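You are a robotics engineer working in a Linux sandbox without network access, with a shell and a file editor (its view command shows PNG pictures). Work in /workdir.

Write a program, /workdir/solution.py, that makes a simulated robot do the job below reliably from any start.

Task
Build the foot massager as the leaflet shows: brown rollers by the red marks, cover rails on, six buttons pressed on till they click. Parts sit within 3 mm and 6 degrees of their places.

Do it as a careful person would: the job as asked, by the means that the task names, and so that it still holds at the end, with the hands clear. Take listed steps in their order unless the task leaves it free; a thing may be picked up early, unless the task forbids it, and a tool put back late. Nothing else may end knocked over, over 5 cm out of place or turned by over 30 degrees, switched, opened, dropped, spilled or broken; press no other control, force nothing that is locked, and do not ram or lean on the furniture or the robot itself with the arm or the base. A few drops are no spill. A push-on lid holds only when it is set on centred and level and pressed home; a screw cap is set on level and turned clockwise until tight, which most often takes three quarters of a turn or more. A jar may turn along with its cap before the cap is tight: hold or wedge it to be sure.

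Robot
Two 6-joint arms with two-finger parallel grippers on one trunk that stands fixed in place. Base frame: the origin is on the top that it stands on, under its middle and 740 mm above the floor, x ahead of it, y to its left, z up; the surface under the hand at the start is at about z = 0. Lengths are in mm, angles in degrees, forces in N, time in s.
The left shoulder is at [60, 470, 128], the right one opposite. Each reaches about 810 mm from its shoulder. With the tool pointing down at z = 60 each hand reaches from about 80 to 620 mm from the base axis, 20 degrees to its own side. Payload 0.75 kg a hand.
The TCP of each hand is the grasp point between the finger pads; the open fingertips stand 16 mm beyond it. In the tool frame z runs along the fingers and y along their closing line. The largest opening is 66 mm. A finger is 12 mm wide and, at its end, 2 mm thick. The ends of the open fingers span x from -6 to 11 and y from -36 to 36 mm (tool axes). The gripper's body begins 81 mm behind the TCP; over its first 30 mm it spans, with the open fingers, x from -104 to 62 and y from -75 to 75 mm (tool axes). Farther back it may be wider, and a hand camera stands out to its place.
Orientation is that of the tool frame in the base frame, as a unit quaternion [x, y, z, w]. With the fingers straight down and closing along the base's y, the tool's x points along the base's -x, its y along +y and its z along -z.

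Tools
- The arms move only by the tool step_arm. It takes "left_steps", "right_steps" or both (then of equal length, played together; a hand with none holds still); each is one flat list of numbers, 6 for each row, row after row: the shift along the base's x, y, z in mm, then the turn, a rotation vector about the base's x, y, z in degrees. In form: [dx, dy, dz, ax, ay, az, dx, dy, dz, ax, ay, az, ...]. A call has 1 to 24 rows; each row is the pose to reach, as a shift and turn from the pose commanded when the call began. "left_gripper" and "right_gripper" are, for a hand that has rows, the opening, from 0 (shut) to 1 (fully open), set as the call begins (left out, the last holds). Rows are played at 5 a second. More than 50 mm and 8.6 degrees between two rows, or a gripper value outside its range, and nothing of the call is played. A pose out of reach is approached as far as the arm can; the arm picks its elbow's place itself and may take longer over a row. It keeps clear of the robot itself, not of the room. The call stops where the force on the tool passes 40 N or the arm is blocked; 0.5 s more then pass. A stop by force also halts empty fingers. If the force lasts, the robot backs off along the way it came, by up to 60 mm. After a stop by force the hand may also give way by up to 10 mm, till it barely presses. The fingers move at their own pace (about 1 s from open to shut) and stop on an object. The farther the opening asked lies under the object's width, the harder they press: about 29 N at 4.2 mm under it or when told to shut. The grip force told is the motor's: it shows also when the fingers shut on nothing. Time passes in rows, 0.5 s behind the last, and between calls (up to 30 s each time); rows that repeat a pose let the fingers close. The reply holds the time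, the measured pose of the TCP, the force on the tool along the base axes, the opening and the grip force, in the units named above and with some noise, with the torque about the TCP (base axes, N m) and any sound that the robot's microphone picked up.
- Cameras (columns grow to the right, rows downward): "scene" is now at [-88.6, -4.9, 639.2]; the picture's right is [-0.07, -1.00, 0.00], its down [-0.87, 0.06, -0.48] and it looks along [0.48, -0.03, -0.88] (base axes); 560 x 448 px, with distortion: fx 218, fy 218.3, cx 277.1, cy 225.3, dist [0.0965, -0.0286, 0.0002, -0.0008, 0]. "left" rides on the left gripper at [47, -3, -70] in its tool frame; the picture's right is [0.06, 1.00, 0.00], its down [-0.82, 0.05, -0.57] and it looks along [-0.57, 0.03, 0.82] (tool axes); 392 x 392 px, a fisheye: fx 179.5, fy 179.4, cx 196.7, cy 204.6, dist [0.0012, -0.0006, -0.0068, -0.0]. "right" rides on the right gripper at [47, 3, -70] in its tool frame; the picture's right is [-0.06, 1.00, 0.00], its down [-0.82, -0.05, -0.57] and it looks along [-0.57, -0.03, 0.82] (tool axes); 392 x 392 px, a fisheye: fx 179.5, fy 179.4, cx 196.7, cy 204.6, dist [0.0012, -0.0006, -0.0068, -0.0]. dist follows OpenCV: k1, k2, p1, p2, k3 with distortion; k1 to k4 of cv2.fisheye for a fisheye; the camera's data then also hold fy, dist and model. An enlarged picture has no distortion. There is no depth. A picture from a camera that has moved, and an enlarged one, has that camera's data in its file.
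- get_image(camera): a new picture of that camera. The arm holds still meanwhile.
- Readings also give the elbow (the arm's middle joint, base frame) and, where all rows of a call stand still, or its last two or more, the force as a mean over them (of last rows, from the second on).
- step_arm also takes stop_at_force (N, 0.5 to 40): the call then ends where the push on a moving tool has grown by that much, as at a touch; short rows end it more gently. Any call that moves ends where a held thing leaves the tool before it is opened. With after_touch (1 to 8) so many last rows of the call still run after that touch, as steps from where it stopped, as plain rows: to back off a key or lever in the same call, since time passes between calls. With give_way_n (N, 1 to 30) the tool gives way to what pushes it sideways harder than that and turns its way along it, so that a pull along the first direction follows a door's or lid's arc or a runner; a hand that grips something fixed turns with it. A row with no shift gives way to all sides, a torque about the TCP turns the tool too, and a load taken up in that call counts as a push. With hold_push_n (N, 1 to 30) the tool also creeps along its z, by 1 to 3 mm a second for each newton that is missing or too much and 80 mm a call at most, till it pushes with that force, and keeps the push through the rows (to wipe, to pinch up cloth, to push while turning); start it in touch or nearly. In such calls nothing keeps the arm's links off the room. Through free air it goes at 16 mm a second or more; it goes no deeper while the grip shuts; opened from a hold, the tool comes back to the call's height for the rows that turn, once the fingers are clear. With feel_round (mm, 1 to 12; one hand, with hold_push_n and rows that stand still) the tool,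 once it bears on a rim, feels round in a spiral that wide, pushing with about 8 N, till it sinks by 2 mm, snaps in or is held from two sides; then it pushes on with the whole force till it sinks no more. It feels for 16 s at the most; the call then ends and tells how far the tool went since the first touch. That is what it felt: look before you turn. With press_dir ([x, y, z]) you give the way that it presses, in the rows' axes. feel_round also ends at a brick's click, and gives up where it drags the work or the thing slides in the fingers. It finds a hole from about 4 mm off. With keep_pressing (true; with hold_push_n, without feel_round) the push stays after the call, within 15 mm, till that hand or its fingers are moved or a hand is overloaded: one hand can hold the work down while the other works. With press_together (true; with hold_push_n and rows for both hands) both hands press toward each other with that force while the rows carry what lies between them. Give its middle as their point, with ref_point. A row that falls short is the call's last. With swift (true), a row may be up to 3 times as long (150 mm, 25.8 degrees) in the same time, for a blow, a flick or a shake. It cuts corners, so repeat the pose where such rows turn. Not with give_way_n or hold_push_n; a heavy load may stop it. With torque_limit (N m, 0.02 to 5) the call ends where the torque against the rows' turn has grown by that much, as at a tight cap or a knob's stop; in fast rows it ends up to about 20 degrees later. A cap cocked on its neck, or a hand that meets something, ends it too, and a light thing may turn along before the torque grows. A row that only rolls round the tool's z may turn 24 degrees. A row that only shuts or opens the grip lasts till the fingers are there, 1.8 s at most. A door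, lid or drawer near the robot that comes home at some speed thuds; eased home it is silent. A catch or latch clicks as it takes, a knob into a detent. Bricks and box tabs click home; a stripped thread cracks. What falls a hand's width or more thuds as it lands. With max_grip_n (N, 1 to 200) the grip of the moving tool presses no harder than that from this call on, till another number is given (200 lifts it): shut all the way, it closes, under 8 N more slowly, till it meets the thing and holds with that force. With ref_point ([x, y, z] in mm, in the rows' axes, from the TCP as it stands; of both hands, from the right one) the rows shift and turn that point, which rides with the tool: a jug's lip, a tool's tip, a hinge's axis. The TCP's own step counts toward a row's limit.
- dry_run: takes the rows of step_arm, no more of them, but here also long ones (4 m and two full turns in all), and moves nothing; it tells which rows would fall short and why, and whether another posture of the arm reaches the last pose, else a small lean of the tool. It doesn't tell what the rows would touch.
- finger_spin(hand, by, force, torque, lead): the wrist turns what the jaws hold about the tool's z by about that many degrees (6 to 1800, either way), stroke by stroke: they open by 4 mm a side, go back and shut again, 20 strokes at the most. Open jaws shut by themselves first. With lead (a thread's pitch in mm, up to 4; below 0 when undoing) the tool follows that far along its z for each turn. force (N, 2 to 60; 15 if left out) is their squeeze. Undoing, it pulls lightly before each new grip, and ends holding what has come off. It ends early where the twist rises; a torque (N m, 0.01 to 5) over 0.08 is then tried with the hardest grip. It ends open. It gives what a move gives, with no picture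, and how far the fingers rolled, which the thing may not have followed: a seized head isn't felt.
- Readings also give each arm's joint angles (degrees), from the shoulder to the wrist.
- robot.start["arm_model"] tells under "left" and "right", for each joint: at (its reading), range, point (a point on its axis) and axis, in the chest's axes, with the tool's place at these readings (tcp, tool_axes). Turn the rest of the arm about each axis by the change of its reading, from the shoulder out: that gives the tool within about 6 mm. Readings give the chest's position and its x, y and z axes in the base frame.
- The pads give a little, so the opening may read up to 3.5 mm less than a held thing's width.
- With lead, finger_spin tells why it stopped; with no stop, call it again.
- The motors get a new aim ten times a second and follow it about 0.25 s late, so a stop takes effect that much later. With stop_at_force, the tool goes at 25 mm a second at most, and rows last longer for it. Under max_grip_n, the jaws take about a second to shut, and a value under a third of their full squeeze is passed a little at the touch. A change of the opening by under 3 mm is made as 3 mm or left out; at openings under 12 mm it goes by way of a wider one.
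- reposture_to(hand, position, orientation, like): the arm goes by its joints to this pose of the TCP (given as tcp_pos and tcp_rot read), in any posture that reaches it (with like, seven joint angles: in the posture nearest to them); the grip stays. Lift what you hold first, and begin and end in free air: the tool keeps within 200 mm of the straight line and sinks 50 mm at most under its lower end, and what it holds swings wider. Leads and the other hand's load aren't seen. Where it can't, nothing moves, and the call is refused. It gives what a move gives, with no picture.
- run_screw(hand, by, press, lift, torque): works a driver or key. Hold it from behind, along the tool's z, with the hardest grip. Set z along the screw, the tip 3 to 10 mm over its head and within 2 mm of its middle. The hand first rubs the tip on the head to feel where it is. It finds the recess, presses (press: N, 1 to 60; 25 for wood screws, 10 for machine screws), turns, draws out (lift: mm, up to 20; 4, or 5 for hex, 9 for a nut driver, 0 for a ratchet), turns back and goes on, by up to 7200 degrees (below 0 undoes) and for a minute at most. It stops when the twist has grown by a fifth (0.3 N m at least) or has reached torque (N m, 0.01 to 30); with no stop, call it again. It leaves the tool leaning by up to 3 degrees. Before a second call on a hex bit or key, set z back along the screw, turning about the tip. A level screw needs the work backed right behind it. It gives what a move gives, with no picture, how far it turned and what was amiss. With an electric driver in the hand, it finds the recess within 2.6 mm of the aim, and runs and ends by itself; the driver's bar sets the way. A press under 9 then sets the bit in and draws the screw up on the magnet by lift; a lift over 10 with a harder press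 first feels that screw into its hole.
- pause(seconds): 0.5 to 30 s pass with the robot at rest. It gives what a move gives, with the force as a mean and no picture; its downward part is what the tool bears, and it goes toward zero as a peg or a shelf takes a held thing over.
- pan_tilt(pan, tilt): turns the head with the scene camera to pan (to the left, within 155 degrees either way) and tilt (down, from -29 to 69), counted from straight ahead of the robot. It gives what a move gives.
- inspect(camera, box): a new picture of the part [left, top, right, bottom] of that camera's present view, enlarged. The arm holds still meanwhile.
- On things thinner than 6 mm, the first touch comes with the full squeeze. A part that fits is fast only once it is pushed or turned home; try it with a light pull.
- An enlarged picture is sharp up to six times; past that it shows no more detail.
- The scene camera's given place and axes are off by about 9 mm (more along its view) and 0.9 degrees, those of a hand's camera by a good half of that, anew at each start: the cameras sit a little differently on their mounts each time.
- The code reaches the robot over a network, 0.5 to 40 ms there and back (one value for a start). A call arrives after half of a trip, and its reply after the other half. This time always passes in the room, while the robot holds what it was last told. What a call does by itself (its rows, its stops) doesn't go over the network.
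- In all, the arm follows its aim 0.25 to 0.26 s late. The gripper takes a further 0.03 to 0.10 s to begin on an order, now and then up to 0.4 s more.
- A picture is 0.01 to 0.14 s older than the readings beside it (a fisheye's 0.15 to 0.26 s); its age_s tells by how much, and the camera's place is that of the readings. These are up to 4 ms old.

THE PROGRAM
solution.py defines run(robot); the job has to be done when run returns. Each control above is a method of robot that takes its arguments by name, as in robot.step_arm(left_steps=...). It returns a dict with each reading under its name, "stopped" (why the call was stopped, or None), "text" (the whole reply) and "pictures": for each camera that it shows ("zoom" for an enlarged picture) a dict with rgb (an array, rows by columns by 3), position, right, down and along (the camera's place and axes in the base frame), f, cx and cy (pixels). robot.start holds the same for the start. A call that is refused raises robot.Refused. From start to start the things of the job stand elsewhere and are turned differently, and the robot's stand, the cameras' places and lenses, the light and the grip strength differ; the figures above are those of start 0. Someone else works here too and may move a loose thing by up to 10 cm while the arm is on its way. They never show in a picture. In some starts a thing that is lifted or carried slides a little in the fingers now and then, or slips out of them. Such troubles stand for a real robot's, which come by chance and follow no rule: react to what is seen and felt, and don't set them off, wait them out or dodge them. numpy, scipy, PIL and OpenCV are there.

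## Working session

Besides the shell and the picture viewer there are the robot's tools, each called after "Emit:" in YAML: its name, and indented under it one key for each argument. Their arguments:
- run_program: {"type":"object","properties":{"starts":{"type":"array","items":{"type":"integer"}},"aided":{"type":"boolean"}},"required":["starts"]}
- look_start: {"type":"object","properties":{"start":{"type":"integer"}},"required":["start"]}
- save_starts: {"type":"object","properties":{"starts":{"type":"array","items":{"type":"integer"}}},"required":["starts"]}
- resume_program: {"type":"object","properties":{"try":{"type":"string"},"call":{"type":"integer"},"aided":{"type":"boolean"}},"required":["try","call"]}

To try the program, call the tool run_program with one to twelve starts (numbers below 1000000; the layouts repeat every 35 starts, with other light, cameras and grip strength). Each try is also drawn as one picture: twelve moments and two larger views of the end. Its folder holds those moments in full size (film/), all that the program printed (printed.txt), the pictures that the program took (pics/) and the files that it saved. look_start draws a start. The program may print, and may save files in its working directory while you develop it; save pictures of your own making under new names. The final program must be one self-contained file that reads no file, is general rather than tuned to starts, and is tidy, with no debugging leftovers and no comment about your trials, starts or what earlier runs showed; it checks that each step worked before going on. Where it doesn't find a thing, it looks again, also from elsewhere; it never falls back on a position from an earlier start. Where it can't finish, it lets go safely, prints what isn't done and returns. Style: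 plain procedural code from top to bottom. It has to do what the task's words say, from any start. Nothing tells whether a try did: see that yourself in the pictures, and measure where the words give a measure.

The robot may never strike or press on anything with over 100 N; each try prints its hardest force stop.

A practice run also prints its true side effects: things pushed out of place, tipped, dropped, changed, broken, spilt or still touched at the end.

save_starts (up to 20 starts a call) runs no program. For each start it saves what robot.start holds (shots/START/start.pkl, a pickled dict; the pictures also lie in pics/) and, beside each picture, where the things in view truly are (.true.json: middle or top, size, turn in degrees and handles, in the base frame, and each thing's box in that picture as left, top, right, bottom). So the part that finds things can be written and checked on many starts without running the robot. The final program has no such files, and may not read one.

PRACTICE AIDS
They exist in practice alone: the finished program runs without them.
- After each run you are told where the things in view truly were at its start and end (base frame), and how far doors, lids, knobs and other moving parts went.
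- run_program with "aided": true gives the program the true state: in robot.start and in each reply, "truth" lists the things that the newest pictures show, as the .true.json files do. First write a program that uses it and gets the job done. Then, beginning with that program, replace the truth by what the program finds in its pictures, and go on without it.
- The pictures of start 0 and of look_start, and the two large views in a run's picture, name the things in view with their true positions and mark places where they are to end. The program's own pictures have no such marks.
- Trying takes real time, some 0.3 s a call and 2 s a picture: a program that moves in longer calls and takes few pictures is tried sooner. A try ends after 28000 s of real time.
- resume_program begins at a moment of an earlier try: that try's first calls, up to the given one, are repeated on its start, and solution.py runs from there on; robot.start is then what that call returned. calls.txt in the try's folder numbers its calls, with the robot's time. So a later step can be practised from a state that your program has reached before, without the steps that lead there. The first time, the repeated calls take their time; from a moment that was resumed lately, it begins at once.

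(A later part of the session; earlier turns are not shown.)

```bash
cd /workdir && cat src/10_geometry.py src/20_shapes.py src/30_edges.py
```

```text
# ---------------------------------------------------------------- poses

def turn(vector):
    """Rotation matrices of rotation vectors."""
    vector = np.asarray(vector, float)
    return Rotation.from_rotvec(vector.reshape(-1, 3), degrees=True).as_matrix().reshape(vector.shape + (3,))


def about(axis, angle):
    """Rotation matrices about "x", "y" or "z"."""
    return turn(np.multiply.outer(angle, np.eye(3)["xyz".index(axis)]))


def pose(R=np.eye(3), p=(0, 0, 0)):
    T = np.zeros(np.broadcast_shapes(np.shape(R)[:-2], np.shape(p)[:-1]) + (4, 4))
    T[..., :3, :3], T[..., :3, 3], T[..., 3, 3] = R, p, 1
    return T


def twist(x):
    """The pose of a shift and a turn, given as six numbers."""
    x = np.asarray(x, float)
    return pose(turn(x[..., 3:]), x[..., :3])


def gap(T1, T0):
    """Shift and turn, along the outer axes, that lead from T0 to T1."""
    R = T1[..., :3, :3] @ np.swapaxes(T0[..., :3, :3], -1, -2)
    vector = Rotation.from_matrix(R.reshape(-1, 3, 3)).as_rotvec(degrees=True).reshape(R.shape[:-1])
    return np.concatenate([T1[..., :3, 3] - T0[..., :3, 3], vector], -1)


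def moved(T, x):
    """T after a shift, and a turn about its own origin, along the outer axes."""
    x = np.asarray(x, float)
    return pose(turn(x[..., 3:]) @ T[..., :3, :3], T[..., :3, 3] + x[..., :3])


def raised(T, height):
    return pose(T[..., :3, :3], T[..., :3, 3] + height * UP)


def carry(T, points):
    points = np.asarray(points, float)
    return points @ np.swapaxes(T[..., :3, :3], -1, -2) + (T[:3, 3] if T.ndim == 2 else T[..., None, :3, 3])


def unit(v):
    return v / (norm(v, axis=-1, keepdims=True) + 1e-12)


def angle_between(a, b):
    return np.degrees(np.arccos(np.clip((unit(a) * unit(b)).sum(-1), -1, 1)))


def heading(v):
    return np.degrees(np.arctan2(v[..., 1], v[..., 0]))


def grid(*axes):
    return np.stack(np.meshgrid(*axes, indexing="ij"), -1).reshape(-1, len(axes)).astype(float)


# ---------------------------------------------------------------- shapes

def body_profile(kind):
    """Places along the axis of a turned part's body, and its radius there."""
    if kind == "button":
        corners = np.array(BUTTON_SECTION)
        pieces = [np.linspace(a, b, int(norm(b - a) / 0.8), endpoint=False) for a, b in zip(corners, corners[1:])]
        return np.concatenate(pieces + [corners[-1:]]).T
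    s = np.linspace(-BODY_END, BODY_END, 73)
    inner, outer, shape = BODIES[kind]
    if kind == "smooth":
        return s, np.interp(abs(s), [shape, BODY_END], [outer, inner])
    return s, inner + (outer - inner) * abs(np.sin(np.pi * s / RIBS[kind])) ** shape


BUTTON_SECTION = ((-9, 9.0), (-6.4, 10.45), (3.3, 10.45), (7.1, 8.0), (9.2, 0.1))
BODIES = {"smooth": (13.8, 15.9, 31.2), "ribbed": (13.3, 16.0, 1), "green": (13.3, 15.8, 0.8)}
BODY_END = 43.55
RIBS = {"ribbed": BODY_END / 6, "green": BODY_END / 3}
PROFILES = {kind: body_profile(kind) for kind in ROLLERS + ("button",)}
AXLE_END, AXLE_RADIUS, RAIL_HALF, RAIL_HOLE, BUTTON_HOLE, PEG_RADIUS = 53.0, 3.25, (105, 11, 5.9), 4.6, 4.3, 3.95
FINGERTIP, CHAMFER = 14.2, 1.0


def finger_section(back):
    """The span of a finger in the tool's x, and outwards from the opening, so far behind its tip."""
    return -1.35 - 0.363 * back, 8.63 + 0.19 * back + 0.7 * np.maximum(back - 45, 0), 0.1 * back, 1.6 + 0.457 * back


def thing_size(thing):
    """How far the thing reaches from its origin."""
    if "half" in thing:
        return norm(thing["half"])
    return {"button": 14, "frame": 170, "peg": 14, "rail": 108, "fingers": 110}.get(thing["kind"], 56)


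def box_distance(P, half, middle=(0, 0, 0)):
    d = np.abs(P - middle) - half
    return np.maximum(np.maximum(d[..., 0], d[..., 1]), d[..., 2])


def distance(thing, points):
    """About how far the points lie from the thing; below zero inside it."""
    P = carry(inv(thing["pose"]), points)
    kind, x, y, z = thing["kind"], P[..., 0], P[..., 1], P[..., 2]
    if kind in PROFILES:
        s, r = PROFILES[kind]
        body = np.maximum(np.hypot(y, z) - np.interp(x, s, r), abs(x) - s[-1])
        if kind == "button":
            return np.maximum(body, norm(P, axis=-1) - 12.2)
        return np.minimum(body, np.maximum(np.hypot(y, z) - AXLE_RADIUS, abs(x) - AXLE_END))
    if kind == "rail":
        return np.maximum(box_distance(P, RAIL_HALF), RAIL_HOLE - np.hypot(abs(x) - PEGS[1], y))
    if kind == "frame":
        x, y = np.minimum(abs(x), abs(abs(x) - WALLS[2])), abs(y)
        beside = np.minimum(np.minimum(abs(y - SLOTS[2]), abs(y - SLOTS[3])) - 4.8, 105 - y)
        teeth = np.maximum(np.maximum(-beside, z - WALL_TOP), z - WALL_TOP + 2 - beside)
        wall = np.maximum(np.maximum(x - 11, y - 105), np.minimum(z - SLOT_FLOOR, teeth))
        peg = np.maximum(np.hypot(x, y - PEGS[1]) - PEG_RADIUS, z - PEG_TOP)
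        return np.minimum(np.minimum(wall, peg), box_distance(P, (123, 105, PLATE_TOP)))
    if kind == "peg":
        r = np.hypot(y, z) - PEG_RADIUS
        return np.maximum(np.maximum(r, x), 0.7 * (r + x + CHAMFER))
    if kind == "fingers":
        y, back = abs(y) - thing["opening"] / 2, FINGERTIP - z
        x0, x1, y0, y1 = finger_section(back)
        slider = box_distance(np.stack([x, y, back], -1), (25, 20, 20), (-1, 27, 69))
        return np.minimum(slider, np.max([-back, back - 50, x0 - x, x - x1, y0 - y, y - y1], axis=0))
    if kind == "post":
        return np.maximum(np.hypot(x, y) - thing["half"][0], abs(z) - thing["half"][2])
    return box_distance(P, thing["half"])


def lines(ends, step):
    """Points along straight edges, and the edges' directions."""
    points, directions = [], []
    for a, b in np.array(ends, float):
        count = max(2, int(norm(b - a) / step))
        points.append(a + np.outer(np.arange(1, count + 1) / (count + 1), b - a))
        directions.append(np.tile(unit(b - a), (count, 1)))
    return np.concatenate(points), np.concatenate(directions)


def circle(middle, radius, axis, count):
    a = np.radians(np.arange(count) * 360 / count)
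    ring = np.roll(np.stack([0 * a, np.cos(a), np.sin(a)], 1), "xyz".index(axis), 1)
    return middle + radius * ring, np.cross(np.eye(3)["xyz".index(axis)], ring)


def flanks(foot, top, eye, step):
    """The two lines along which the rays from the eye graze a peg."""
    side = PEG_RADIUS * unit(np.cross(np.subtract(top, foot), eye - top))
    return lines([(foot + d, top + d) for d in (side, -side)], step)


def turned_contour(s, r, eye, steps=48):
    """Where the rays from the eye graze a body turned about x, and the contour's direction there."""
    ds, dr = np.repeat(np.diff(s), 2), np.repeat(np.diff(r), 2)
    a = np.radians(np.linspace(0, 360, steps + 1))
    ring, axis = np.stack([0 * a, np.cos(a), np.sin(a)], 1), np.array([1.0, 0, 0])
    P = np.repeat(s, 2)[1:-1, None, None] * axis + np.repeat(r, 2)[1:-1, None, None] * ring
    N = unit(ds[:, None, None] * ring - dr[:, None, None] * axis)
    facing, both, found = ((eye - P) * N).sum(2), np.concatenate([P, N], 2), []
    for i, j in ((np.s_[:-1], np.s_[1:]), (np.s_[::2, :-1], np.s_[::2, 1:])):
        at = facing[i] * facing[j] < 0
        t = (facing[i][at] / (facing[i][at] - facing[j][at]))[:, None]
        found.append(both[i][at] * (1 - t) + both[j][at] * t)
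    P, N = np.split(np.concatenate(found), 2, 1)
    return P, unit(np.cross(N, eye - P))


def frame_edges():
    ends = []
    for s in (-1, 1):
        for z in (1, PLATE_TOP - 1):
            ends += [[(-121, 106 * s, z), (121, 106 * s, z)], [(124 * s, -103, z), (124 * s, 103, z)]]
        ends += [[(19 * s, y, 11.8), (92.3 * s, y, 11.8)] for y in (-103.3, -91.2)]
        ends += [[(x * s, -103.3, 11.8), (x * s, -91.2, 11.8)] for x in (19, 92.3)]
    teeth = list(zip([-105] + [y + 4.8 for y in SLOTS], [y - 4.8 for y in SLOTS] + [105]))
    for wall in WALLS:
        for x in (wall - 11, wall + 11):
            ends.append([(x, -105, PLATE_TOP), (x, 105, PLATE_TOP)])
            ends += [[(x, a + 2, WALL_TOP), (x, b - 2, WALL_TOP)] for a, b in teeth]
            ends += [[(x, y - 4.8, SLOT_FLOOR), (x, y + 4.8, SLOT_FLOOR)] for y in SLOTS]
        across = [(y, z) for a, b in teeth for y, z in ((a, WALL_TOP - 2), (a + 2, WALL_TOP),
                                                        (b, WALL_TOP - 2), (b - 2, WALL_TOP))]
        across += [(y + d, SLOT_FLOOR) for y in SLOTS for d in (-4.8, 4.8)]
        ends += [[(wall - 11, y, z), (wall + 11, y, z)] for y, z in across]
    return lines(ends, 5)


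FRAME_EDGES = frame_edges()


def outline(thing, eye):
    """Points on the edges that the thing shows to the eye, and the edges' directions, in its own axes."""
    kind, eye = thing["kind"], carry(inv(thing["pose"]), eye)
    if kind == "button":
        s, r = PROFILES[kind]
        pieces = [turned_contour(np.r_[s[0], s, s[-1]], np.r_[0, r, 0], eye, 72)]
        if eye[0] < s[0]:
            pieces += [circle([s[0], 0, 0], radius, "x", 24) for radius in (BUTTON_HOLE, r[0])]
    elif kind in ROLLERS:
        s, r = PROFILES[kind]
        end_s = np.r_[np.linspace(s[-1], AXLE_END - 1, 7), AXLE_END, AXLE_END]
        end_r = np.r_[[AXLE_RADIUS] * 7, AXLE_RADIUS - 1, 0]
        pieces = [turned_contour(np.r_[-end_s[::-1], s, end_s], np.r_[end_r[::-1], r, end_r], eye)]
        if abs(eye[0]) > s[-1] + 8:
            pieces.append(circle([np.sign(eye[0]) * s[-1], 0, 0], r[-1], "x", 24))
    elif kind == "rail":
        corners = grid(*[(-1, 1)] * 3) * RAIL_HALF
        pieces = [lines([(a, b) for a, b in itertools.combinations(corners, 2) if (a != b).sum() == 1], 3)]
        pieces += [circle([x, 0, np.sign(eye[2]) * RAIL_HALF[2]], RAIL_HOLE, "z", 24) for x in PEGS]
    elif kind == "mat":
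        corners = np.multiply([(1, 1, 1), (1, -1, 1), (-1, -1, 1), (-1, 1, 1)], MAT_HALF)
        pieces = [lines(list(zip(corners, np.roll(corners, 1, 0))), 3)]
    elif kind == "frame":
        pieces = [FRAME_EDGES] + [flanks([x, y, WALL_TOP + 1], [x, y, PEG_TOP], eye, 4) for x, y in grid(WALLS, PEGS)]
    elif kind == "peg":
        pieces = [circle([0, 0, 0], PEG_RADIUS - CHAMFER, "x", 36), circle([-CHAMFER, 0, 0], PEG_RADIUS, "x", 36),
                  flanks([-8, 0, 0], [-CHAMFER, 0, 0], eye, 0.8)]
    else:
        tip, outer, inner = finger_section(0), finger_section(30), finger_section(45)
        path = np.array([(outer[1], outer[3], -30), (tip[1], tip[3], 0), (tip[1], tip[2], 0), (tip[0], tip[2], 0),
                         (inner[0], inner[2], -45)]) + [0, thing["opening"] / 2, FINGERTIP]
        pieces = [lines(list(zip(side, side[1:])), 0.8) for side in (path, path * [1, -1, 1])]
    return [np.concatenate(part) for part in zip(*pieces)]


# ---------------------------------------------------------------- fitting shapes to pictures

def told_camera(picture):
    U, _, V = np.linalg.svd(np.stack([picture["right"], picture["down"], picture["along"]], 1))
    return pose(U @ V, picture["position"])


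def make_view(picture, camera):
    """A picture with its camera's pose, brought to a common brightness."""
    image = picture["rgb"].astype(np.float32)
    image *= 150 / max(np.percentile(image[::4, ::4].max(2), 80), 40)
    return dict(picture, pose=camera, image=cv2.GaussianBlur(image, (0, 0), 0.7), fields={})


def pixels(view, points):
    X = carry(inv(view["pose"]), points)
    x, y, z = X[..., 0], X[..., 1], X[..., 2]
    if view.get("model") == "fisheye":
        r = np.hypot(x, y) + 1e-9
        t = np.minimum(np.arctan2(r, z), 1.6)
        scale = t * np.polyval(np.r_[view["dist"][::-1], 1], t * t) / r
    else:
        scale = 1 / np.maximum(z, 1e-3)
        if view.get("model") == "radial":
            k1, k2, _, _, k3 = view["dist"]
            scale = scale * np.polyval([k3, k2, k1, 1], np.minimum((x * x + y * y) * scale ** 2, 3))
    return np.stack([view["cx"] + view["f"] * scale * x, view["cy"] + view.get("fy", view["f"]) * scale * y], -1) - 0.5


def sample(image, uv, how=cv2.INTER_LINEAR):
    return cv2.remap(image, uv.astype(np.float32), None, how, borderMode=cv2.BORDER_REPLICATE)


def in_picture(view, uv, margin=4):
    inside = ((uv > margin) & (uv < np.array(view["rgb"].shape[1::-1]) - margin)).all(-1)
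    if view.get("model") == "fisheye":
        inside &= norm(uv - [view["cx"], view["cy"]], axis=-1) < view["f"]
    return inside


def hidden(points, eye, things, margin):
    """Which of the points lie behind the things, or within the margin of doing so."""
    rays, lengths, result = unit(eye - points), norm(eye - points, axis=1)[:, None], np.zeros(len(points), bool)
    steps = np.r_[np.geomspace(0.8, 30, 22), np.arange(33, 195, 3)] + max(margin, 0) * 2
    for thing in things:
        size, offset = thing_size(thing), thing["pose"][:3, 3] - points
        ahead = (offset * rays).sum(1)
        near = ~result & (norm(np.cross(offset, rays), axis=1) < size) & (ahead > -size)
        if near.any():
            skipped = np.maximum(ahead[near, None] - size, 0)
            march = points[near, None] + rays[near, None] * np.minimum(skipped + steps, lengths[near] - 10)[..., None]
            result[near] = (distance(thing, march) < margin).any(1)
    return result


def visible_edges(view, thing, others):
    """The points of the thing's edges that the view shows, and the edges' directions. Its rails count to a frame."""
    eye, found = view["pose"][:3, 3], []
    pieces = [thing] + [dict(part, pose=thing["pose"] @ part["pose"]) for part in thing.get("parts", [])]
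    for piece in pieces:
        if piece is thing or piece["kind"] == "rail":
            P, D = outline(piece, eye)
            X, D = carry(piece["pose"], P), D @ piece["pose"][:3, :3].T
            keep = in_picture(view, pixels(view, X))
            keep[keep] = ~hidden(X[keep], eye, [other for other in others if other is not thing], 1.0)
            keep[keep] = ~hidden(X[keep], eye, [other for other in pieces if other is not piece], 0.2)
            keep[keep] = ~hidden(X[keep], eye, [piece], -0.15)
            found.append((X[keep], D[keep]))
    X, D = (np.concatenate(part) for part in zip(*found))
    spacing = {"button": 0.8, "peg": 0.5}.get(thing["kind"], 1.2)
    cells = np.round(pixels(view, X) / pixels_per_mm(view, thing["pose"]) / spacing)
    _, spaced = np.unique(cells @ [1, 1e4], return_index=True)
    return carry(inv(thing["pose"]), X[spaced]), D[spaced] @ thing["pose"][:3, :3]


def edge_motion(view, T, P, D):
    """Pixels of edge points, the edges' normals there, and how the pixels move when the pose T changes."""
    uv = pixels(view, carry(T, P))
    normal = unit(pixels(view, carry(T, P + 0.1 * D)) - uv)[:, ::-1] * [1, -1]
    return uv, normal, (pixels(view, carry(T @ twist(0.01 * np.eye(6)), P)) - uv) / 0.01


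def pixels_per_mm(view, T):
    return view["f"] / norm(T[:3, 3] - view["pose"][:3, 3])


def find_edges(view, uv, normal, reach):
    """How far along each normal the likeliest edge lies, and whether there is one."""
    steps = np.arange(-np.ceil(reach) - 1, reach + 1.5, 0.5)
    track = uv[:, None] + steps[:, None] * normal[:, None]
    sideways = (normal[:, ::-1] * [1, -1])[:, None]
    colours = sum(sample(view["image"], track + k * sideways, cv2.INTER_CUBIC) for k in (-1, 0, 1)) / 3
    change = norm(colours[:, 2:] - colours[:, :-2], axis=2)
    before, here, after, steps = change[:, :-2], change[:, 1:-1], change[:, 2:], steps[2:-2]
    merit = ((here >= before) & (here > after)) * np.minimum(here, 25) * np.exp(-1.4 * (steps / reach) ** 2)
    best = np.arange(len(uv)), merit.argmax(1)
    bend = np.minimum(before[best] - 2 * here[best] + after[best], -1e-6)
    return steps[best[1]] + 0.25 * (before[best] - after[best]) / bend, (merit[best] > 0) & (here[best] > 4)


def refine(views, thing, others, spread, reaches=(2.0, 1.2, 0.6)):
    """The thing, moved till its edges lie on those in the views, with the share of them that is found.

    The spread tells how far off the given pose may be, along and about the thing's own axes."""
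    fit, x, doubt = dict(thing, share=0.0, count=0), np.zeros(6), np.diag(np.asarray(spread, float) ** -2)
    others = [other for other in others if other is not thing]
    for reach in reaches:
        rows, offsets, widths, total = [np.zeros((0, 6))], [[]], [[]], 0
        for view in views:
            P, D = visible_edges(view, fit, others)
            if len(P):
                uv, normal, motion = edge_motion(view, fit["pose"], P, D)
                span = max(2.0, reach * pixels_per_mm(view, fit["pose"]))
                offset, found = find_edges(view, uv, normal, span)
                rows.append((motion * normal).sum(2).T[found])
                offsets.append(offset[found])
                widths.append(np.full(found.sum(), span / 4))
                total += len(P)
        A, b, width = np.concatenate(rows), np.concatenate(offsets), np.concatenate(widths)
        if len(b) < 10:
            return dict(fit, share=0.0, count=0)
        step = np.zeros(6)
        for _ in range(12):
            weight = 0.25 / (width ** 2 + (A @ step - b) ** 2)
            sureness = A.T @ (A * weight[:, None]) + doubt
            step = np.linalg.solve(sureness, A.T @ (weight * b) - doubt @ x)
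        x, count = x + step, (abs(A @ step - b) < 1.6 * width).sum()
        fit.update(pose=fit["pose"] @ twist(step), share=count / total, count=count, sureness=sureness)
    return fit


def edge_field(view, blur):
    """For each pixel, which way an edge runs through it (the angle is doubled) and which way it gets redder."""
    if blur not in view["fields"]:
        image = cv2.GaussianBlur(view["image"], (0, 0), blur)
        gx, gy = cv2.Sobel(image, -1, 1, 0) * blur / 12, cv2.Sobel(image, -1, 0, 1) * blur / 12
        xx, xy, yy = (gx * gx).sum(2), (gx * gy).sum(2), (gy * gy).sum(2)
        tint = np.log((image[..., 0] + 6) / (image[..., 1] + 6))
        redder = np.stack([cv2.Sobel(tint, -1, 1, 0), cv2.Sobel(tint, -1, 0, 1)], 2) * blur / 8
        view["fields"][blur] = np.dstack([np.stack([xx - yy, 2 * xy], 2) / (xx + yy + 16)[..., None],
                                          redder / np.hypot(norm(redder, axis=2), 0.04)[..., None]])
    return view["fields"][blur]


def expected_edges(view, thing, others, blur):
    """The view's edge field, and for the thing's edges their pixels, normals, motion, weight and the field due."""
    P, D = visible_edges(view, thing, others)
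    uv, normal, motion = edge_motion(view, thing["pose"], P, D)
    X, roller = carry(thing["pose"], P), thing["kind"] in ROLLERS
    across = unit(np.cross(X - view["pose"][:3, 3], D @ thing["pose"][:3, :3].T))
    inwards = (distance(thing, X + 0.8 * across) < -0.1) * 1.0 - (distance(thing, X - 0.8 * across) < -0.1)
    inwards *= np.sign(((pixels(view, X + across) - uv) * normal).sum(1))
    inwards *= np.where(roller & (abs(P[:, 0]) > BODY_END + 0.5), REDNESS["axle"], REDNESS.get(thing["kind"], 0))
    wanted = np.c_[normal[:, 0] ** 2 - normal[:, 1] ** 2, 2 * normal[:, 0] * normal[:, 1], inwards[:, None] * normal]
    field = edge_field(view, max(1.25, np.round(4 * blur * pixels_per_mm(view, thing["pose"])) / 4))
    return field, uv, normal, motion, 1.0 + 3 * (roller & (abs(P[:, 0]) > BODY_END - 2)), wanted.astype(np.float32)


def match(field, uv, wanted):
    """How well the field at these pixels is as wanted. The right change of tint counts for it, a wrong one hardly."""
    terms = sample(field, uv) * wanted
    return terms[..., 0] + terms[..., 1] + np.maximum(terms[..., 2] + terms[..., 3], -0.1)


def agreement(views, thing, others):
    """How well the views bear the thing's edges out: about 0 if not at all, and about 1 if well."""
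    total, weights = 0.0, 10.0
    for view in views:
        field, uv, _, _, weight, wanted = expected_edges(view, thing, others, 0.35)
        if len(uv):
            total, weights = total + match(field, uv[None], wanted)[0] @ weight, weights + weight.sum()
    return total / weights


def locate(views, thing, others, spread):
    """The thing, moved to where its edges agree best with the views, by a search over the spread."""
    rng, spread, clues = np.random.default_rng(0), np.asarray(spread, float), []
    for view in views:
        field, uv, normal, motion, weight, wanted = expected_edges(view, thing, others, 0.7)
        if len(uv) >= 10:
            A = (motion * normal).sum(2).T * spread
            leverage = ((A @ inv(A.T @ A + 30 * len(A) ** 0.5 * np.eye(6))) * A).sum(1)
            shares = np.cumsum(weight * (leverage + 0.5 * leverage.mean()))
            chosen = np.searchsorted(shares, (np.arange(160) + 0.5) / 160 * shares[-1])
            clues.append((field, uv[chosen], motion[:, chosen], wanted[chosen]))
    if not clues:
        return thing
    tries = rng.normal(size=(4000, 6)) * rng.choice([0.3, 1, 1], (4000, 1))
    for k in range(10):
        score = np.mean([match(field, uv + np.tensordot(tries * spread, motion, 1), wanted).mean(1)
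                         for field, uv, motion, wanted in clues], 0) - 0.003 * (tries ** 2).sum(1)
        best = tries[np.argsort(-score)[:20]]
        tries = np.r_[best, np.repeat(best, 25, 0) + rng.normal(size=(500, 6)) * 0.35 * 0.75 ** k]
    return dict(thing, pose=thing["pose"] @ twist(best[0] * spread))


def fit_shape(views, rough, others, spread, reaches=(1.5, 1.0, 0.7)):
    """The thing as the views show it near the rough pose, with how well they bear it out."""
    thing = locate(views, locate(views, rough, others, spread), others, np.multiply(spread, 0.5))
    thing = refine(views, thing, others, spread, reaches)
    return dict(thing, agreement=agreement(views, thing, others))
```

```bash
cd /workdir && cat src/40_arm.py src/50_survey.py
```

```text
# ---------------------------------------------------------------- the arms

def forward(arm, q):
    """The tool's pose, the wrist and the elbow at the joint angles q."""
    upper = about("z", q[..., 0]) @ about("y", q[..., 1])
    elbow, fore = arm["shoulder"] + upper @ UPPER_ARM, upper @ about("y", q[..., 2])
    wrist = elbow + FOREARM * fore[..., 2]
    R = fore @ about("z", q[..., 3]) @ about("y", q[..., 4]) @ about("z", q[..., 5])
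    return pose(R, wrist + WRIST_TO_TOOL * R[..., 2]), wrist, elbow


def inverse(arm, T):
    """The joint angles for the tool's pose T. Out of reach, the arm is stretched straight towards it."""
    d = T[..., :3, 3] - WRIST_TO_TOOL * T[..., :3, 2] - arm["shoulder"]
    upper, kink = norm(UPPER_ARM), np.degrees(np.arctan2(UPPER_ARM[0], UPPER_ARM[2]))
    bend = np.arccos(np.clip(((d * d).sum(-1) - upper ** 2 - FOREARM ** 2) / (2 * upper * FOREARM), -1, 1))
    lean = angle_between(d, UP) - np.degrees(np.arctan2(FOREARM * np.sin(bend), upper + FOREARM * np.cos(bend)))
    fore = about("z", heading(d)) @ about("y", lean + np.degrees(bend))
    M = np.swapaxes(fore, -1, -2) @ T[..., :3, :3]
    return np.stack([heading(d), lean - kink, np.degrees(bend) + kink, heading(M[..., 2]),
                     angle_between(M[..., 2], UP), heading(M[..., 2, :] * [-1, 1, 1])], -1)


def read_tool(reply, hand):
    return pose(Rotation.from_quat(reply[hand + "_tcp_rot"]).as_matrix(), reply[hand + "_tcp_pos"])


def make_arm(start, hand):
    side = 1 if hand == "left" else -1
    arm = {"hand": hand, "side": side, "shoulder": np.multiply(SHOULDER, [1, side, 1]), "offsets": np.zeros(6),
           "lens": start["pictures"][hand],
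           "told mount": inv(read_tool(start, hand)) @ told_camera(start["pictures"][hand]),
           "opening": start[hand + "_opening"], "held": None, "way": np.zeros(6), "force": np.zeros(3),
           "parked": False, "clicked": False, "failed": []}
    arm["q"], arm["mount"] = inverse(arm, read_tool(start, hand)), arm["told mount"]
    arm["command"] = arm["q"] + SAG
    return arm


def tool_pose(arm, q=None):
    """Where the tool truly is at the joint readings q."""
    return forward(arm, (arm["q"] if q is None else q) + arm["offsets"])[0]


def readings_for(arm, tool):
    return inverse(arm, tool) - arm["offsets"]


def fingers(arm, tool=None):
    return {"kind": "fingers", "pose": tool_pose(arm) if tool is None else tool, "opening": arm["opening"]}


def held_part(arm, tool=None):
    """The part in the hand, with its pose in the room."""
    return dict(arm["held"], pose=(tool_pose(arm) if tool is None else tool) @ arm["held"]["pose"])


def strain(arm, tools):
    """How ill these poses of the tool suit the arm; infinite where it can't take them."""
    q = readings_for(arm, tools)
    room = np.minimum(q - LOWEST, HIGHEST - q).min(-1)
    room = np.where(tools[..., 1, 3] * arm["side"] > -240, room, -1)
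    return np.where(room > 0, 2 * np.exp(-abs(room) / 10) + (q[..., 3] / 70) ** 2, np.inf)


def send(robot, arm, commands, **options):
    """Leads the arm through these commands, which are given as joint angles. Gives the last reply."""
    hand, poses = arm["hand"], forward(arm, np.vstack([arm["command"], commands]))[0]
    for i in range(0, len(commands), 24):
        rows = gap(poses[i + 1:i + 25], poses[i])
        reply = robot.step_arm(**{hand + "_steps": rows.ravel().tolist()}, **options)
        arm.update(q=inverse(arm, read_tool(reply, hand)), command=commands[i + len(rows) - 1], parked=False,
                   opening=reply[hand + "_opening"], clicked=arm["clicked"] or "snap" in str(reply.get("heard")),
                   force=np.array(reply.get(hand + "_mean force", reply[hand + "_wrist_force"])))
        if reply["stopped"] or "hold_push_n" in options:
            arm["command"] = arm["q"] + SAG
            break
    return reply


def arc(start, end, count, lift=0):
    """Joint angles that ease from start to end, with the upper arm lifted by so much on the way."""
    t = np.linspace(0, 1, count + 1)
    q = start + np.outer(0.3 * t + 0.35 * (1 - np.cos(np.pi * t)), end - start)
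    q[:, 1] -= lift * 4 * t * (1 - t)
    return q


def glide(robot, arm, command, pace=8, lift=0, rest=2, **options):
    """Eases the command to these joint angles, by pace mm a row at the most, and lets the arm come to rest."""
    for count in itertools.count(2):
        commands = arc(arm["command"], command, count, lift)
        poses = forward(arm, commands)[0]
        steps = gap(poses[1:], poses[:-1])
        if norm(steps[:, :3], axis=1).max() < pace and norm(steps[:, 3:], axis=1).max() < 7.5:
            return send(robot, arm, np.vstack([commands[1:]] + [command] * rest), **options)


def reach(robot, arm, tool, pace=12, lift=0, **options):
    """Moves the tool to this pose, with the play of the joints allowed for. Tells whether it went unhindered."""
    q = readings_for(arm, tool)
    arm["way"] = np.where(abs(q - arm["q"]) > 0.15, np.sign(q - arm["q"]), arm["way"])
    if lift:
        arm["way"][1] = 1
    reply = glide(robot, arm, q + SAG + 0.7 * PLAY * arm["way"], pace, lift, **options)
    return not reply["stopped"]


def attain(robot, arm, tool, pace=12, lift=0, **options):
    """As reach, for a pose in free air. Tells whether the tool is there.

    A free arm lags by no more than its play. A wider gap is an error in the tally of commands, and is put right."""
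    for attempt in range(3):
        if not reach(robot, arm, tool, pace, 0 if attempt else lift, **options) or norm(arm["force"]) > 20:
            return False
        arm["command"] = arm["q"] + SAG + np.clip(arm["command"] - arm["q"] - SAG, -1.2 * PLAY - 0.1, 1.2 * PLAY + 0.1)
        if norm(gap(tool, tool_pose(arm))) < 6:
            return True
    return False


def nudge(robot, arm, anchor, goal, weights):
    """One small correction that brings the anchor, a pose fixed to the tool, nearer to the goal."""
    here = tool_pose(arm) @ anchor
    J = (gap(tool_pose(arm, arm["q"] + 0.01 * np.eye(6)) @ anchor, here) * weights / 0.01).T
    step = np.linalg.solve(J.T @ J + np.diag([0.8, 4, 2, 0.5, 0.5, 0.3]) ** 2, J.T @ (gap(goal, here) * weights))
    turns_back = (np.sign(step) != arm["way"]) & (abs(step) > 0.05)
    arm["way"] = np.where(turns_back, np.sign(step), arm["way"])
    return glide(robot, arm, arm["command"] + 0.8 * step + turns_back * arm["way"] * PLAY, 3)


def settle(robot, arm, anchor, goal, weights, tries=8):
    """Corrects the arm till the anchor's weighted error is under 1. Tells whether that came about."""
    for attempt in range(tries + 1):
        if norm(gap(goal, tool_pose(arm) @ anchor) * weights) < 1:
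            return True
        if attempt == tries or norm(arm["force"]) > 14:
            break
        if nudge(robot, arm, anchor, goal, np.divide(weights, weights[0]))["stopped"]:
            break
    return False


def relax(robot, arm):
    """Takes the push off the arm."""
    glide(robot, arm, arm["q"] + SAG + np.clip(arm["command"] - arm["q"] - SAG, -PLAY, PLAY) / 2, 6, rest=1)


def bear_down(robot, arm, push, rows, **options):
    """Pushes straight down with so many newtons, and then eases off."""
    send(robot, arm, np.tile(arm["command"], (rows, 1)), hold_push_n=push, press_dir=[0, 0, -1], **options)
    lowest = tool_pose(arm)
    for _ in range(8):
        if arm["force"][2] < 8 or tool_pose(arm)[2, 3] > lowest[2, 3] + 1.5:
            break
        glide(robot, arm, readings_for(arm, raised(tool_pose(arm), 3)) + SAG, 6)
        arm["command"] = arm["q"] + SAG


def set_fingers(robot, arm, opening):
    send(robot, arm, np.tile(arm["command"], (5, 1)), **{arm["hand"] + "_gripper": min(opening / 66, 1.0)})


# ---------------------------------------------------------------- finding things by their colours

def colour_classes(colours, grey):
    """Which of the colours are those of the things of the job, given the table's grey."""
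    L = np.log((colours + 4) / (grey + 4))
    chroma = L[..., [0, 2]] - L[..., [1]]
    hue, strength = heading(chroma), norm(chroma, axis=-1)
    warm = (strength > 0.16) & (hue > -85) & (hue < 15)
    dark = hue - 25 * L[..., 1] > -33
    red = warm & (chroma[..., 0] > 0.62) & (hue > -30)
    return {"wood": warm & ~dark, "brown": warm & dark & ~red & (L[..., 1] > -1.5), "red": red,
            "green": (strength > 0.25) & (abs(hue) > 165) | (strength > 0.25) & (hue < -110),
            "blue": (strength > 0.2) & (hue > 90) & (hue < 135)}


def table_grey(colours):
    L = np.log(colours[colours.min(-1) > 0.6 * np.median(colours)] + 4)
    chroma, middle = L[:, [0, 2]] - L[:, [1]], np.array([0.05, 0.0])
    for radius in (0.2, 0.15, 0.1, 0.06):
        near = norm(chroma - middle, axis=1) <= max(radius, norm(chroma - middle, axis=1).min())
        middle = np.median(chroma[near], 0)
    return np.exp(np.median(L[near], 0)) - 4


def roughness(view):
    """How much fine pattern there is round each pixel."""
    brightness = np.log(view["image"].sum(2) + 30)
    return cv2.GaussianBlur(np.minimum(abs(brightness - cv2.GaussianBlur(brightness, (0, 0), 2)), 0.04), (0, 0), 2.5)


def top_view(views, height, leaflet):
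    """The colour classes at the table's cells, where the views see them at this height."""
    cells = CELLS + height * UP
    colours, seen = np.zeros((*cells.shape[:2], 4), np.float32), np.zeros(cells.shape[:2], bool)
    for view in views:
        uv = pixels(view, cells)
        inside = in_picture(view, uv, 1)
        colours[inside], seen = sample(np.dstack([view["rgb"], roughness(view)]), uv)[inside], seen | inside
    eye, P = carry(inv(leaflet["pose"]), views[0]["pose"][:3, 3]), carry(inv(leaflet["pose"]), cells)
    crossing = P + (eye - P) * (P[..., :1] / (P[..., :1] - eye[0]))
    seen &= ~((P[..., 0] > 0) & (abs(crossing[..., 1:]) < np.add(leaflet["half"][1:], 6)).all(-1))
    classes = colour_classes(colours[..., :3], table_grey(colours[seen, :3]))
    classes["ribs"] = (classes["wood"] | classes["brown"]) & (colours[..., 3] > 0.026)
    return {name: (mask & seen).astype(np.float32) for name, mask in classes.items()}


def footprint(half, yaw, offsets):
    """Which of the offsets lie in a turned rectangle, or in a disc where it has a single measure."""
    P = offsets @ about("z", yaw)[:2, :2]
    return norm(P, axis=-1) < half[0] if len(half) == 1 else (abs(P) < half).all(-1)


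def best_footprints(mask, half, step, least):
    """The poses at which the mask fills such a footprint and is empty around it, the best first."""
    count, yaws, scores = int((norm(half) + 14) / CELL) + 1, range(0, 180 if len(half) == 2 else 1, step), []
    offsets = grid(*[np.arange(-count, count + 1) * CELL] * 2).reshape(2 * count + 1, -1, 2)
    for yaw in yaws:
        core = footprint(half, yaw, offsets)
        rim = footprint(np.add(half, 13), yaw, offsets) & ~footprint(np.add(half, 4), yaw, offsets)
        score = cv2.filter2D(mask, -1, core / core.sum() - 0.6 * rim / rim.sum(), borderType=cv2.BORDER_CONSTANT)
        scores.append(cv2.GaussianBlur(score, (0, 0), 1))
    score, best, found = np.max(scores, 0), np.argmax(scores, 0).ravel(), []
    while score.max() > least and len(found) < 30:
        found.append(pose(about("z", yaws[best[score.argmax()]]), CELLS.reshape(-1, 3)[score.argmax()]))
        score[covered(found[-1], np.multiply(half, 1.6))] = 0
    return found


def covered(T, half):
    """Which of the table's cells lie in the footprint at T."""
    return footprint(half, heading(T[:3, 0]), CELLS[..., :2] - T[:2, 3])


def best_rim(view, field, rim, half, rough, ranges):
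    """The pose of a box's foot at which the field is highest inside its rim and lowest outside.

    The rough guess is for x, y, the turn and the lean; the search goes by the ranges round the first three."""
    best, loose = np.r_[rough, 1.0], [[-3, 0, 3], [-0.02, 0, 0.02]] if rough[3] else [[0], [0]]
    for steps in ([np.arange(-r, r + 1, step) for r, step in zip(ranges, (6, 6, 3))] + [[0], [0]],
                  [np.arange(-6, 7, 2)] * 2 + [np.arange(-2, 2.1, 0.5)] + loose):
        tries = best + grid(*steps)
        T = pose(about("z", tries[:, 2]) @ about("y", tries[:, 3]) * tries[:, 4, None, None], tries[:, :3] * [1, 1, 0])
        inner, outer = (np.concatenate([sample(field, pixels(view, carry(piece, (rim + UP) * half + d * np.trunc(rim))))
                                        for piece in np.array_split(T, 4)]) for d in (-7, 7))
        best = tries[np.clip(inner - outer, -0.4, 0.4).mean(1).argmax()]
    return pose(about("z", best[2]) @ about("y", best[3]), best[:3] * [1, 1, 0])


def find_room(view):
    """The leaflet, a bright leaning board; the basket, a bluish box; and the wall behind the grey table."""
    image, along = view["image"], np.linspace(-0.85, 0.85, 12)
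    brightness, blueness = np.log(image.sum(2) + 10), np.log((image[..., 2] + 10) / (image[..., 0] + 10))
    rim = np.r_[grid([0], along, [-1, 1]), grid([0], [-1, 1], along)]
    leaflet = best_rim(view, brightness, rim, LEAFLET_HALF, [550, 0, 0, 32], [108, 216, 15])
    rim = np.r_[grid([-1], along, [-1]), grid(along, [-1], [-1]), grid([1], along, [1]), grid(along, [1], [1])]
    basket = best_rim(view, blueness, rim, BASKET_HALF, [450, 560, 0, 0], [150, 150, 30])
    rim = np.r_[grid([-1, 1], along, [0]), grid(along, [-1], [0])]
    table = best_rim(view, blueness, rim, TABLE_HALF, [340, 60, 0, 0], [90, 120, 6])
    boxes = (("leaflet", leaflet, [3, 0, 0], LEAFLET_HALF), ("basket", basket, [0, 0, 0], BASKET_HALF),
             ("wall", table, [TABLE_HALF[0] + 62, 0, 0], (50, 900, 400)))
    return [{"kind": kind, "pose": T @ pose(p=shift + half * UP), "half": half} for kind, T, shift, half in boxes]


def find_frame(top):
    """The frame's rough pose in a top view, or None."""
    for T in best_footprints(top["wood"] + top["red"] + top["brown"] + top["green"], (126, 108), 4, 0.55)[:1]:
        turns = T @ pose(about("z", [0, 90, 180, 270]))
        marks = [(top["red"][covered(turned @ pose(p=[0, -96, 0]), (95, 22))].sum()
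                  + top["brown"][covered(turned @ pose(p=[0, -68, 0]), (95, 22))].sum()) for turned in turns]
        if max(marks) > 300 / CELL ** 2:
            return {"kind": "frame", "pose": turns[np.argmax(marks)]}
    return None


def in_sight(eye, things):
    """Which of the table's cells, at the height of a roller's axle, the eye sees past the things."""
    cells = CELLS[::2, ::2] + 16 * UP
    return ~hidden(cells.reshape(-1, 3), eye, things, 3).reshape(cells.shape[:2]).repeat(2, 0).repeat(2, 1)


def borne_out(views, part):
    """Whether the edges in the sharpest of the views bear out a part that was found by its colour."""
    view = max(views, key=lambda view: in_picture(view, pixels(view, corners(part, 0))).mean() ** 3
               * pixels_per_mm(view, part["pose"]))
    for spread in (5, 2.5):
        part = locate([view], part, [], spread_of(part, spread, spread))
    return agreement([view], part, []) > 0.6


def find_loose(views, top, free, supports):
    """The rough poses of the parts in the free cells of the views' top view at the height of a roller's axle."""
    parts, taken, eye, heights = [], np.zeros_like(free), views[0]["pose"][:3, 3], np.arange(70, -1, -2)[:, None]
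    for kind, colour in (("rail", "wood"), ("ribbed", "wood"), ("green", "green"), ("smooth", "brown"),
                         ("ribbed", "ribs"), ("button", "brown")):
        half = {"rail": (104, 11), "button": (10,)}.get(kind, (43, 15))
        for T in best_footprints(top[colour] * free * ~taken, half, *((3, 0.55) if kind == "rail" else (9, 0.4))):
            places = eye + (raised(T, 16)[:3, 3] - eye) * (eye[2] - heights - RESTING[kind]) / (eye[2] - 16)
            borne = np.any([distance(thing, places - (RESTING[kind] + 1) * UP) < 0 for thing in supports], 0)
            part = {"kind": kind, "pose": pose(T[:3, :3] @ UPRIGHT[kind], places[np.argmax(borne | (heights.T == 0))])}
            if taken[covered(T, half)].mean() < 0.3 and borne_out(views, part):
                parts.append(part)
                taken |= covered(T, np.add(half, 7))
    return parts


def opened(mask, size):
    """The mask without what is narrower than so many cells."""
    return cv2.morphologyEx(mask, cv2.MORPH_OPEN, np.ones((size, size)))


def find_mats(top, free):
    """The blue mats that the parts lie on."""
    blue = opened(top["blue"], 3)
    filled = np.maximum(blue, 0.6 * (top["wood"] + top["brown"] + top["green"])) * free
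    return [{"kind": "mat", "pose": raised(T, MAT_HALF[2]), "half": MAT_HALF}
            for T in best_footprints(filled, MAT_HALF[:2], 2, 0.5) if blue[covered(T, MAT_HALF[:2])].mean() > 0.3][:2]
```

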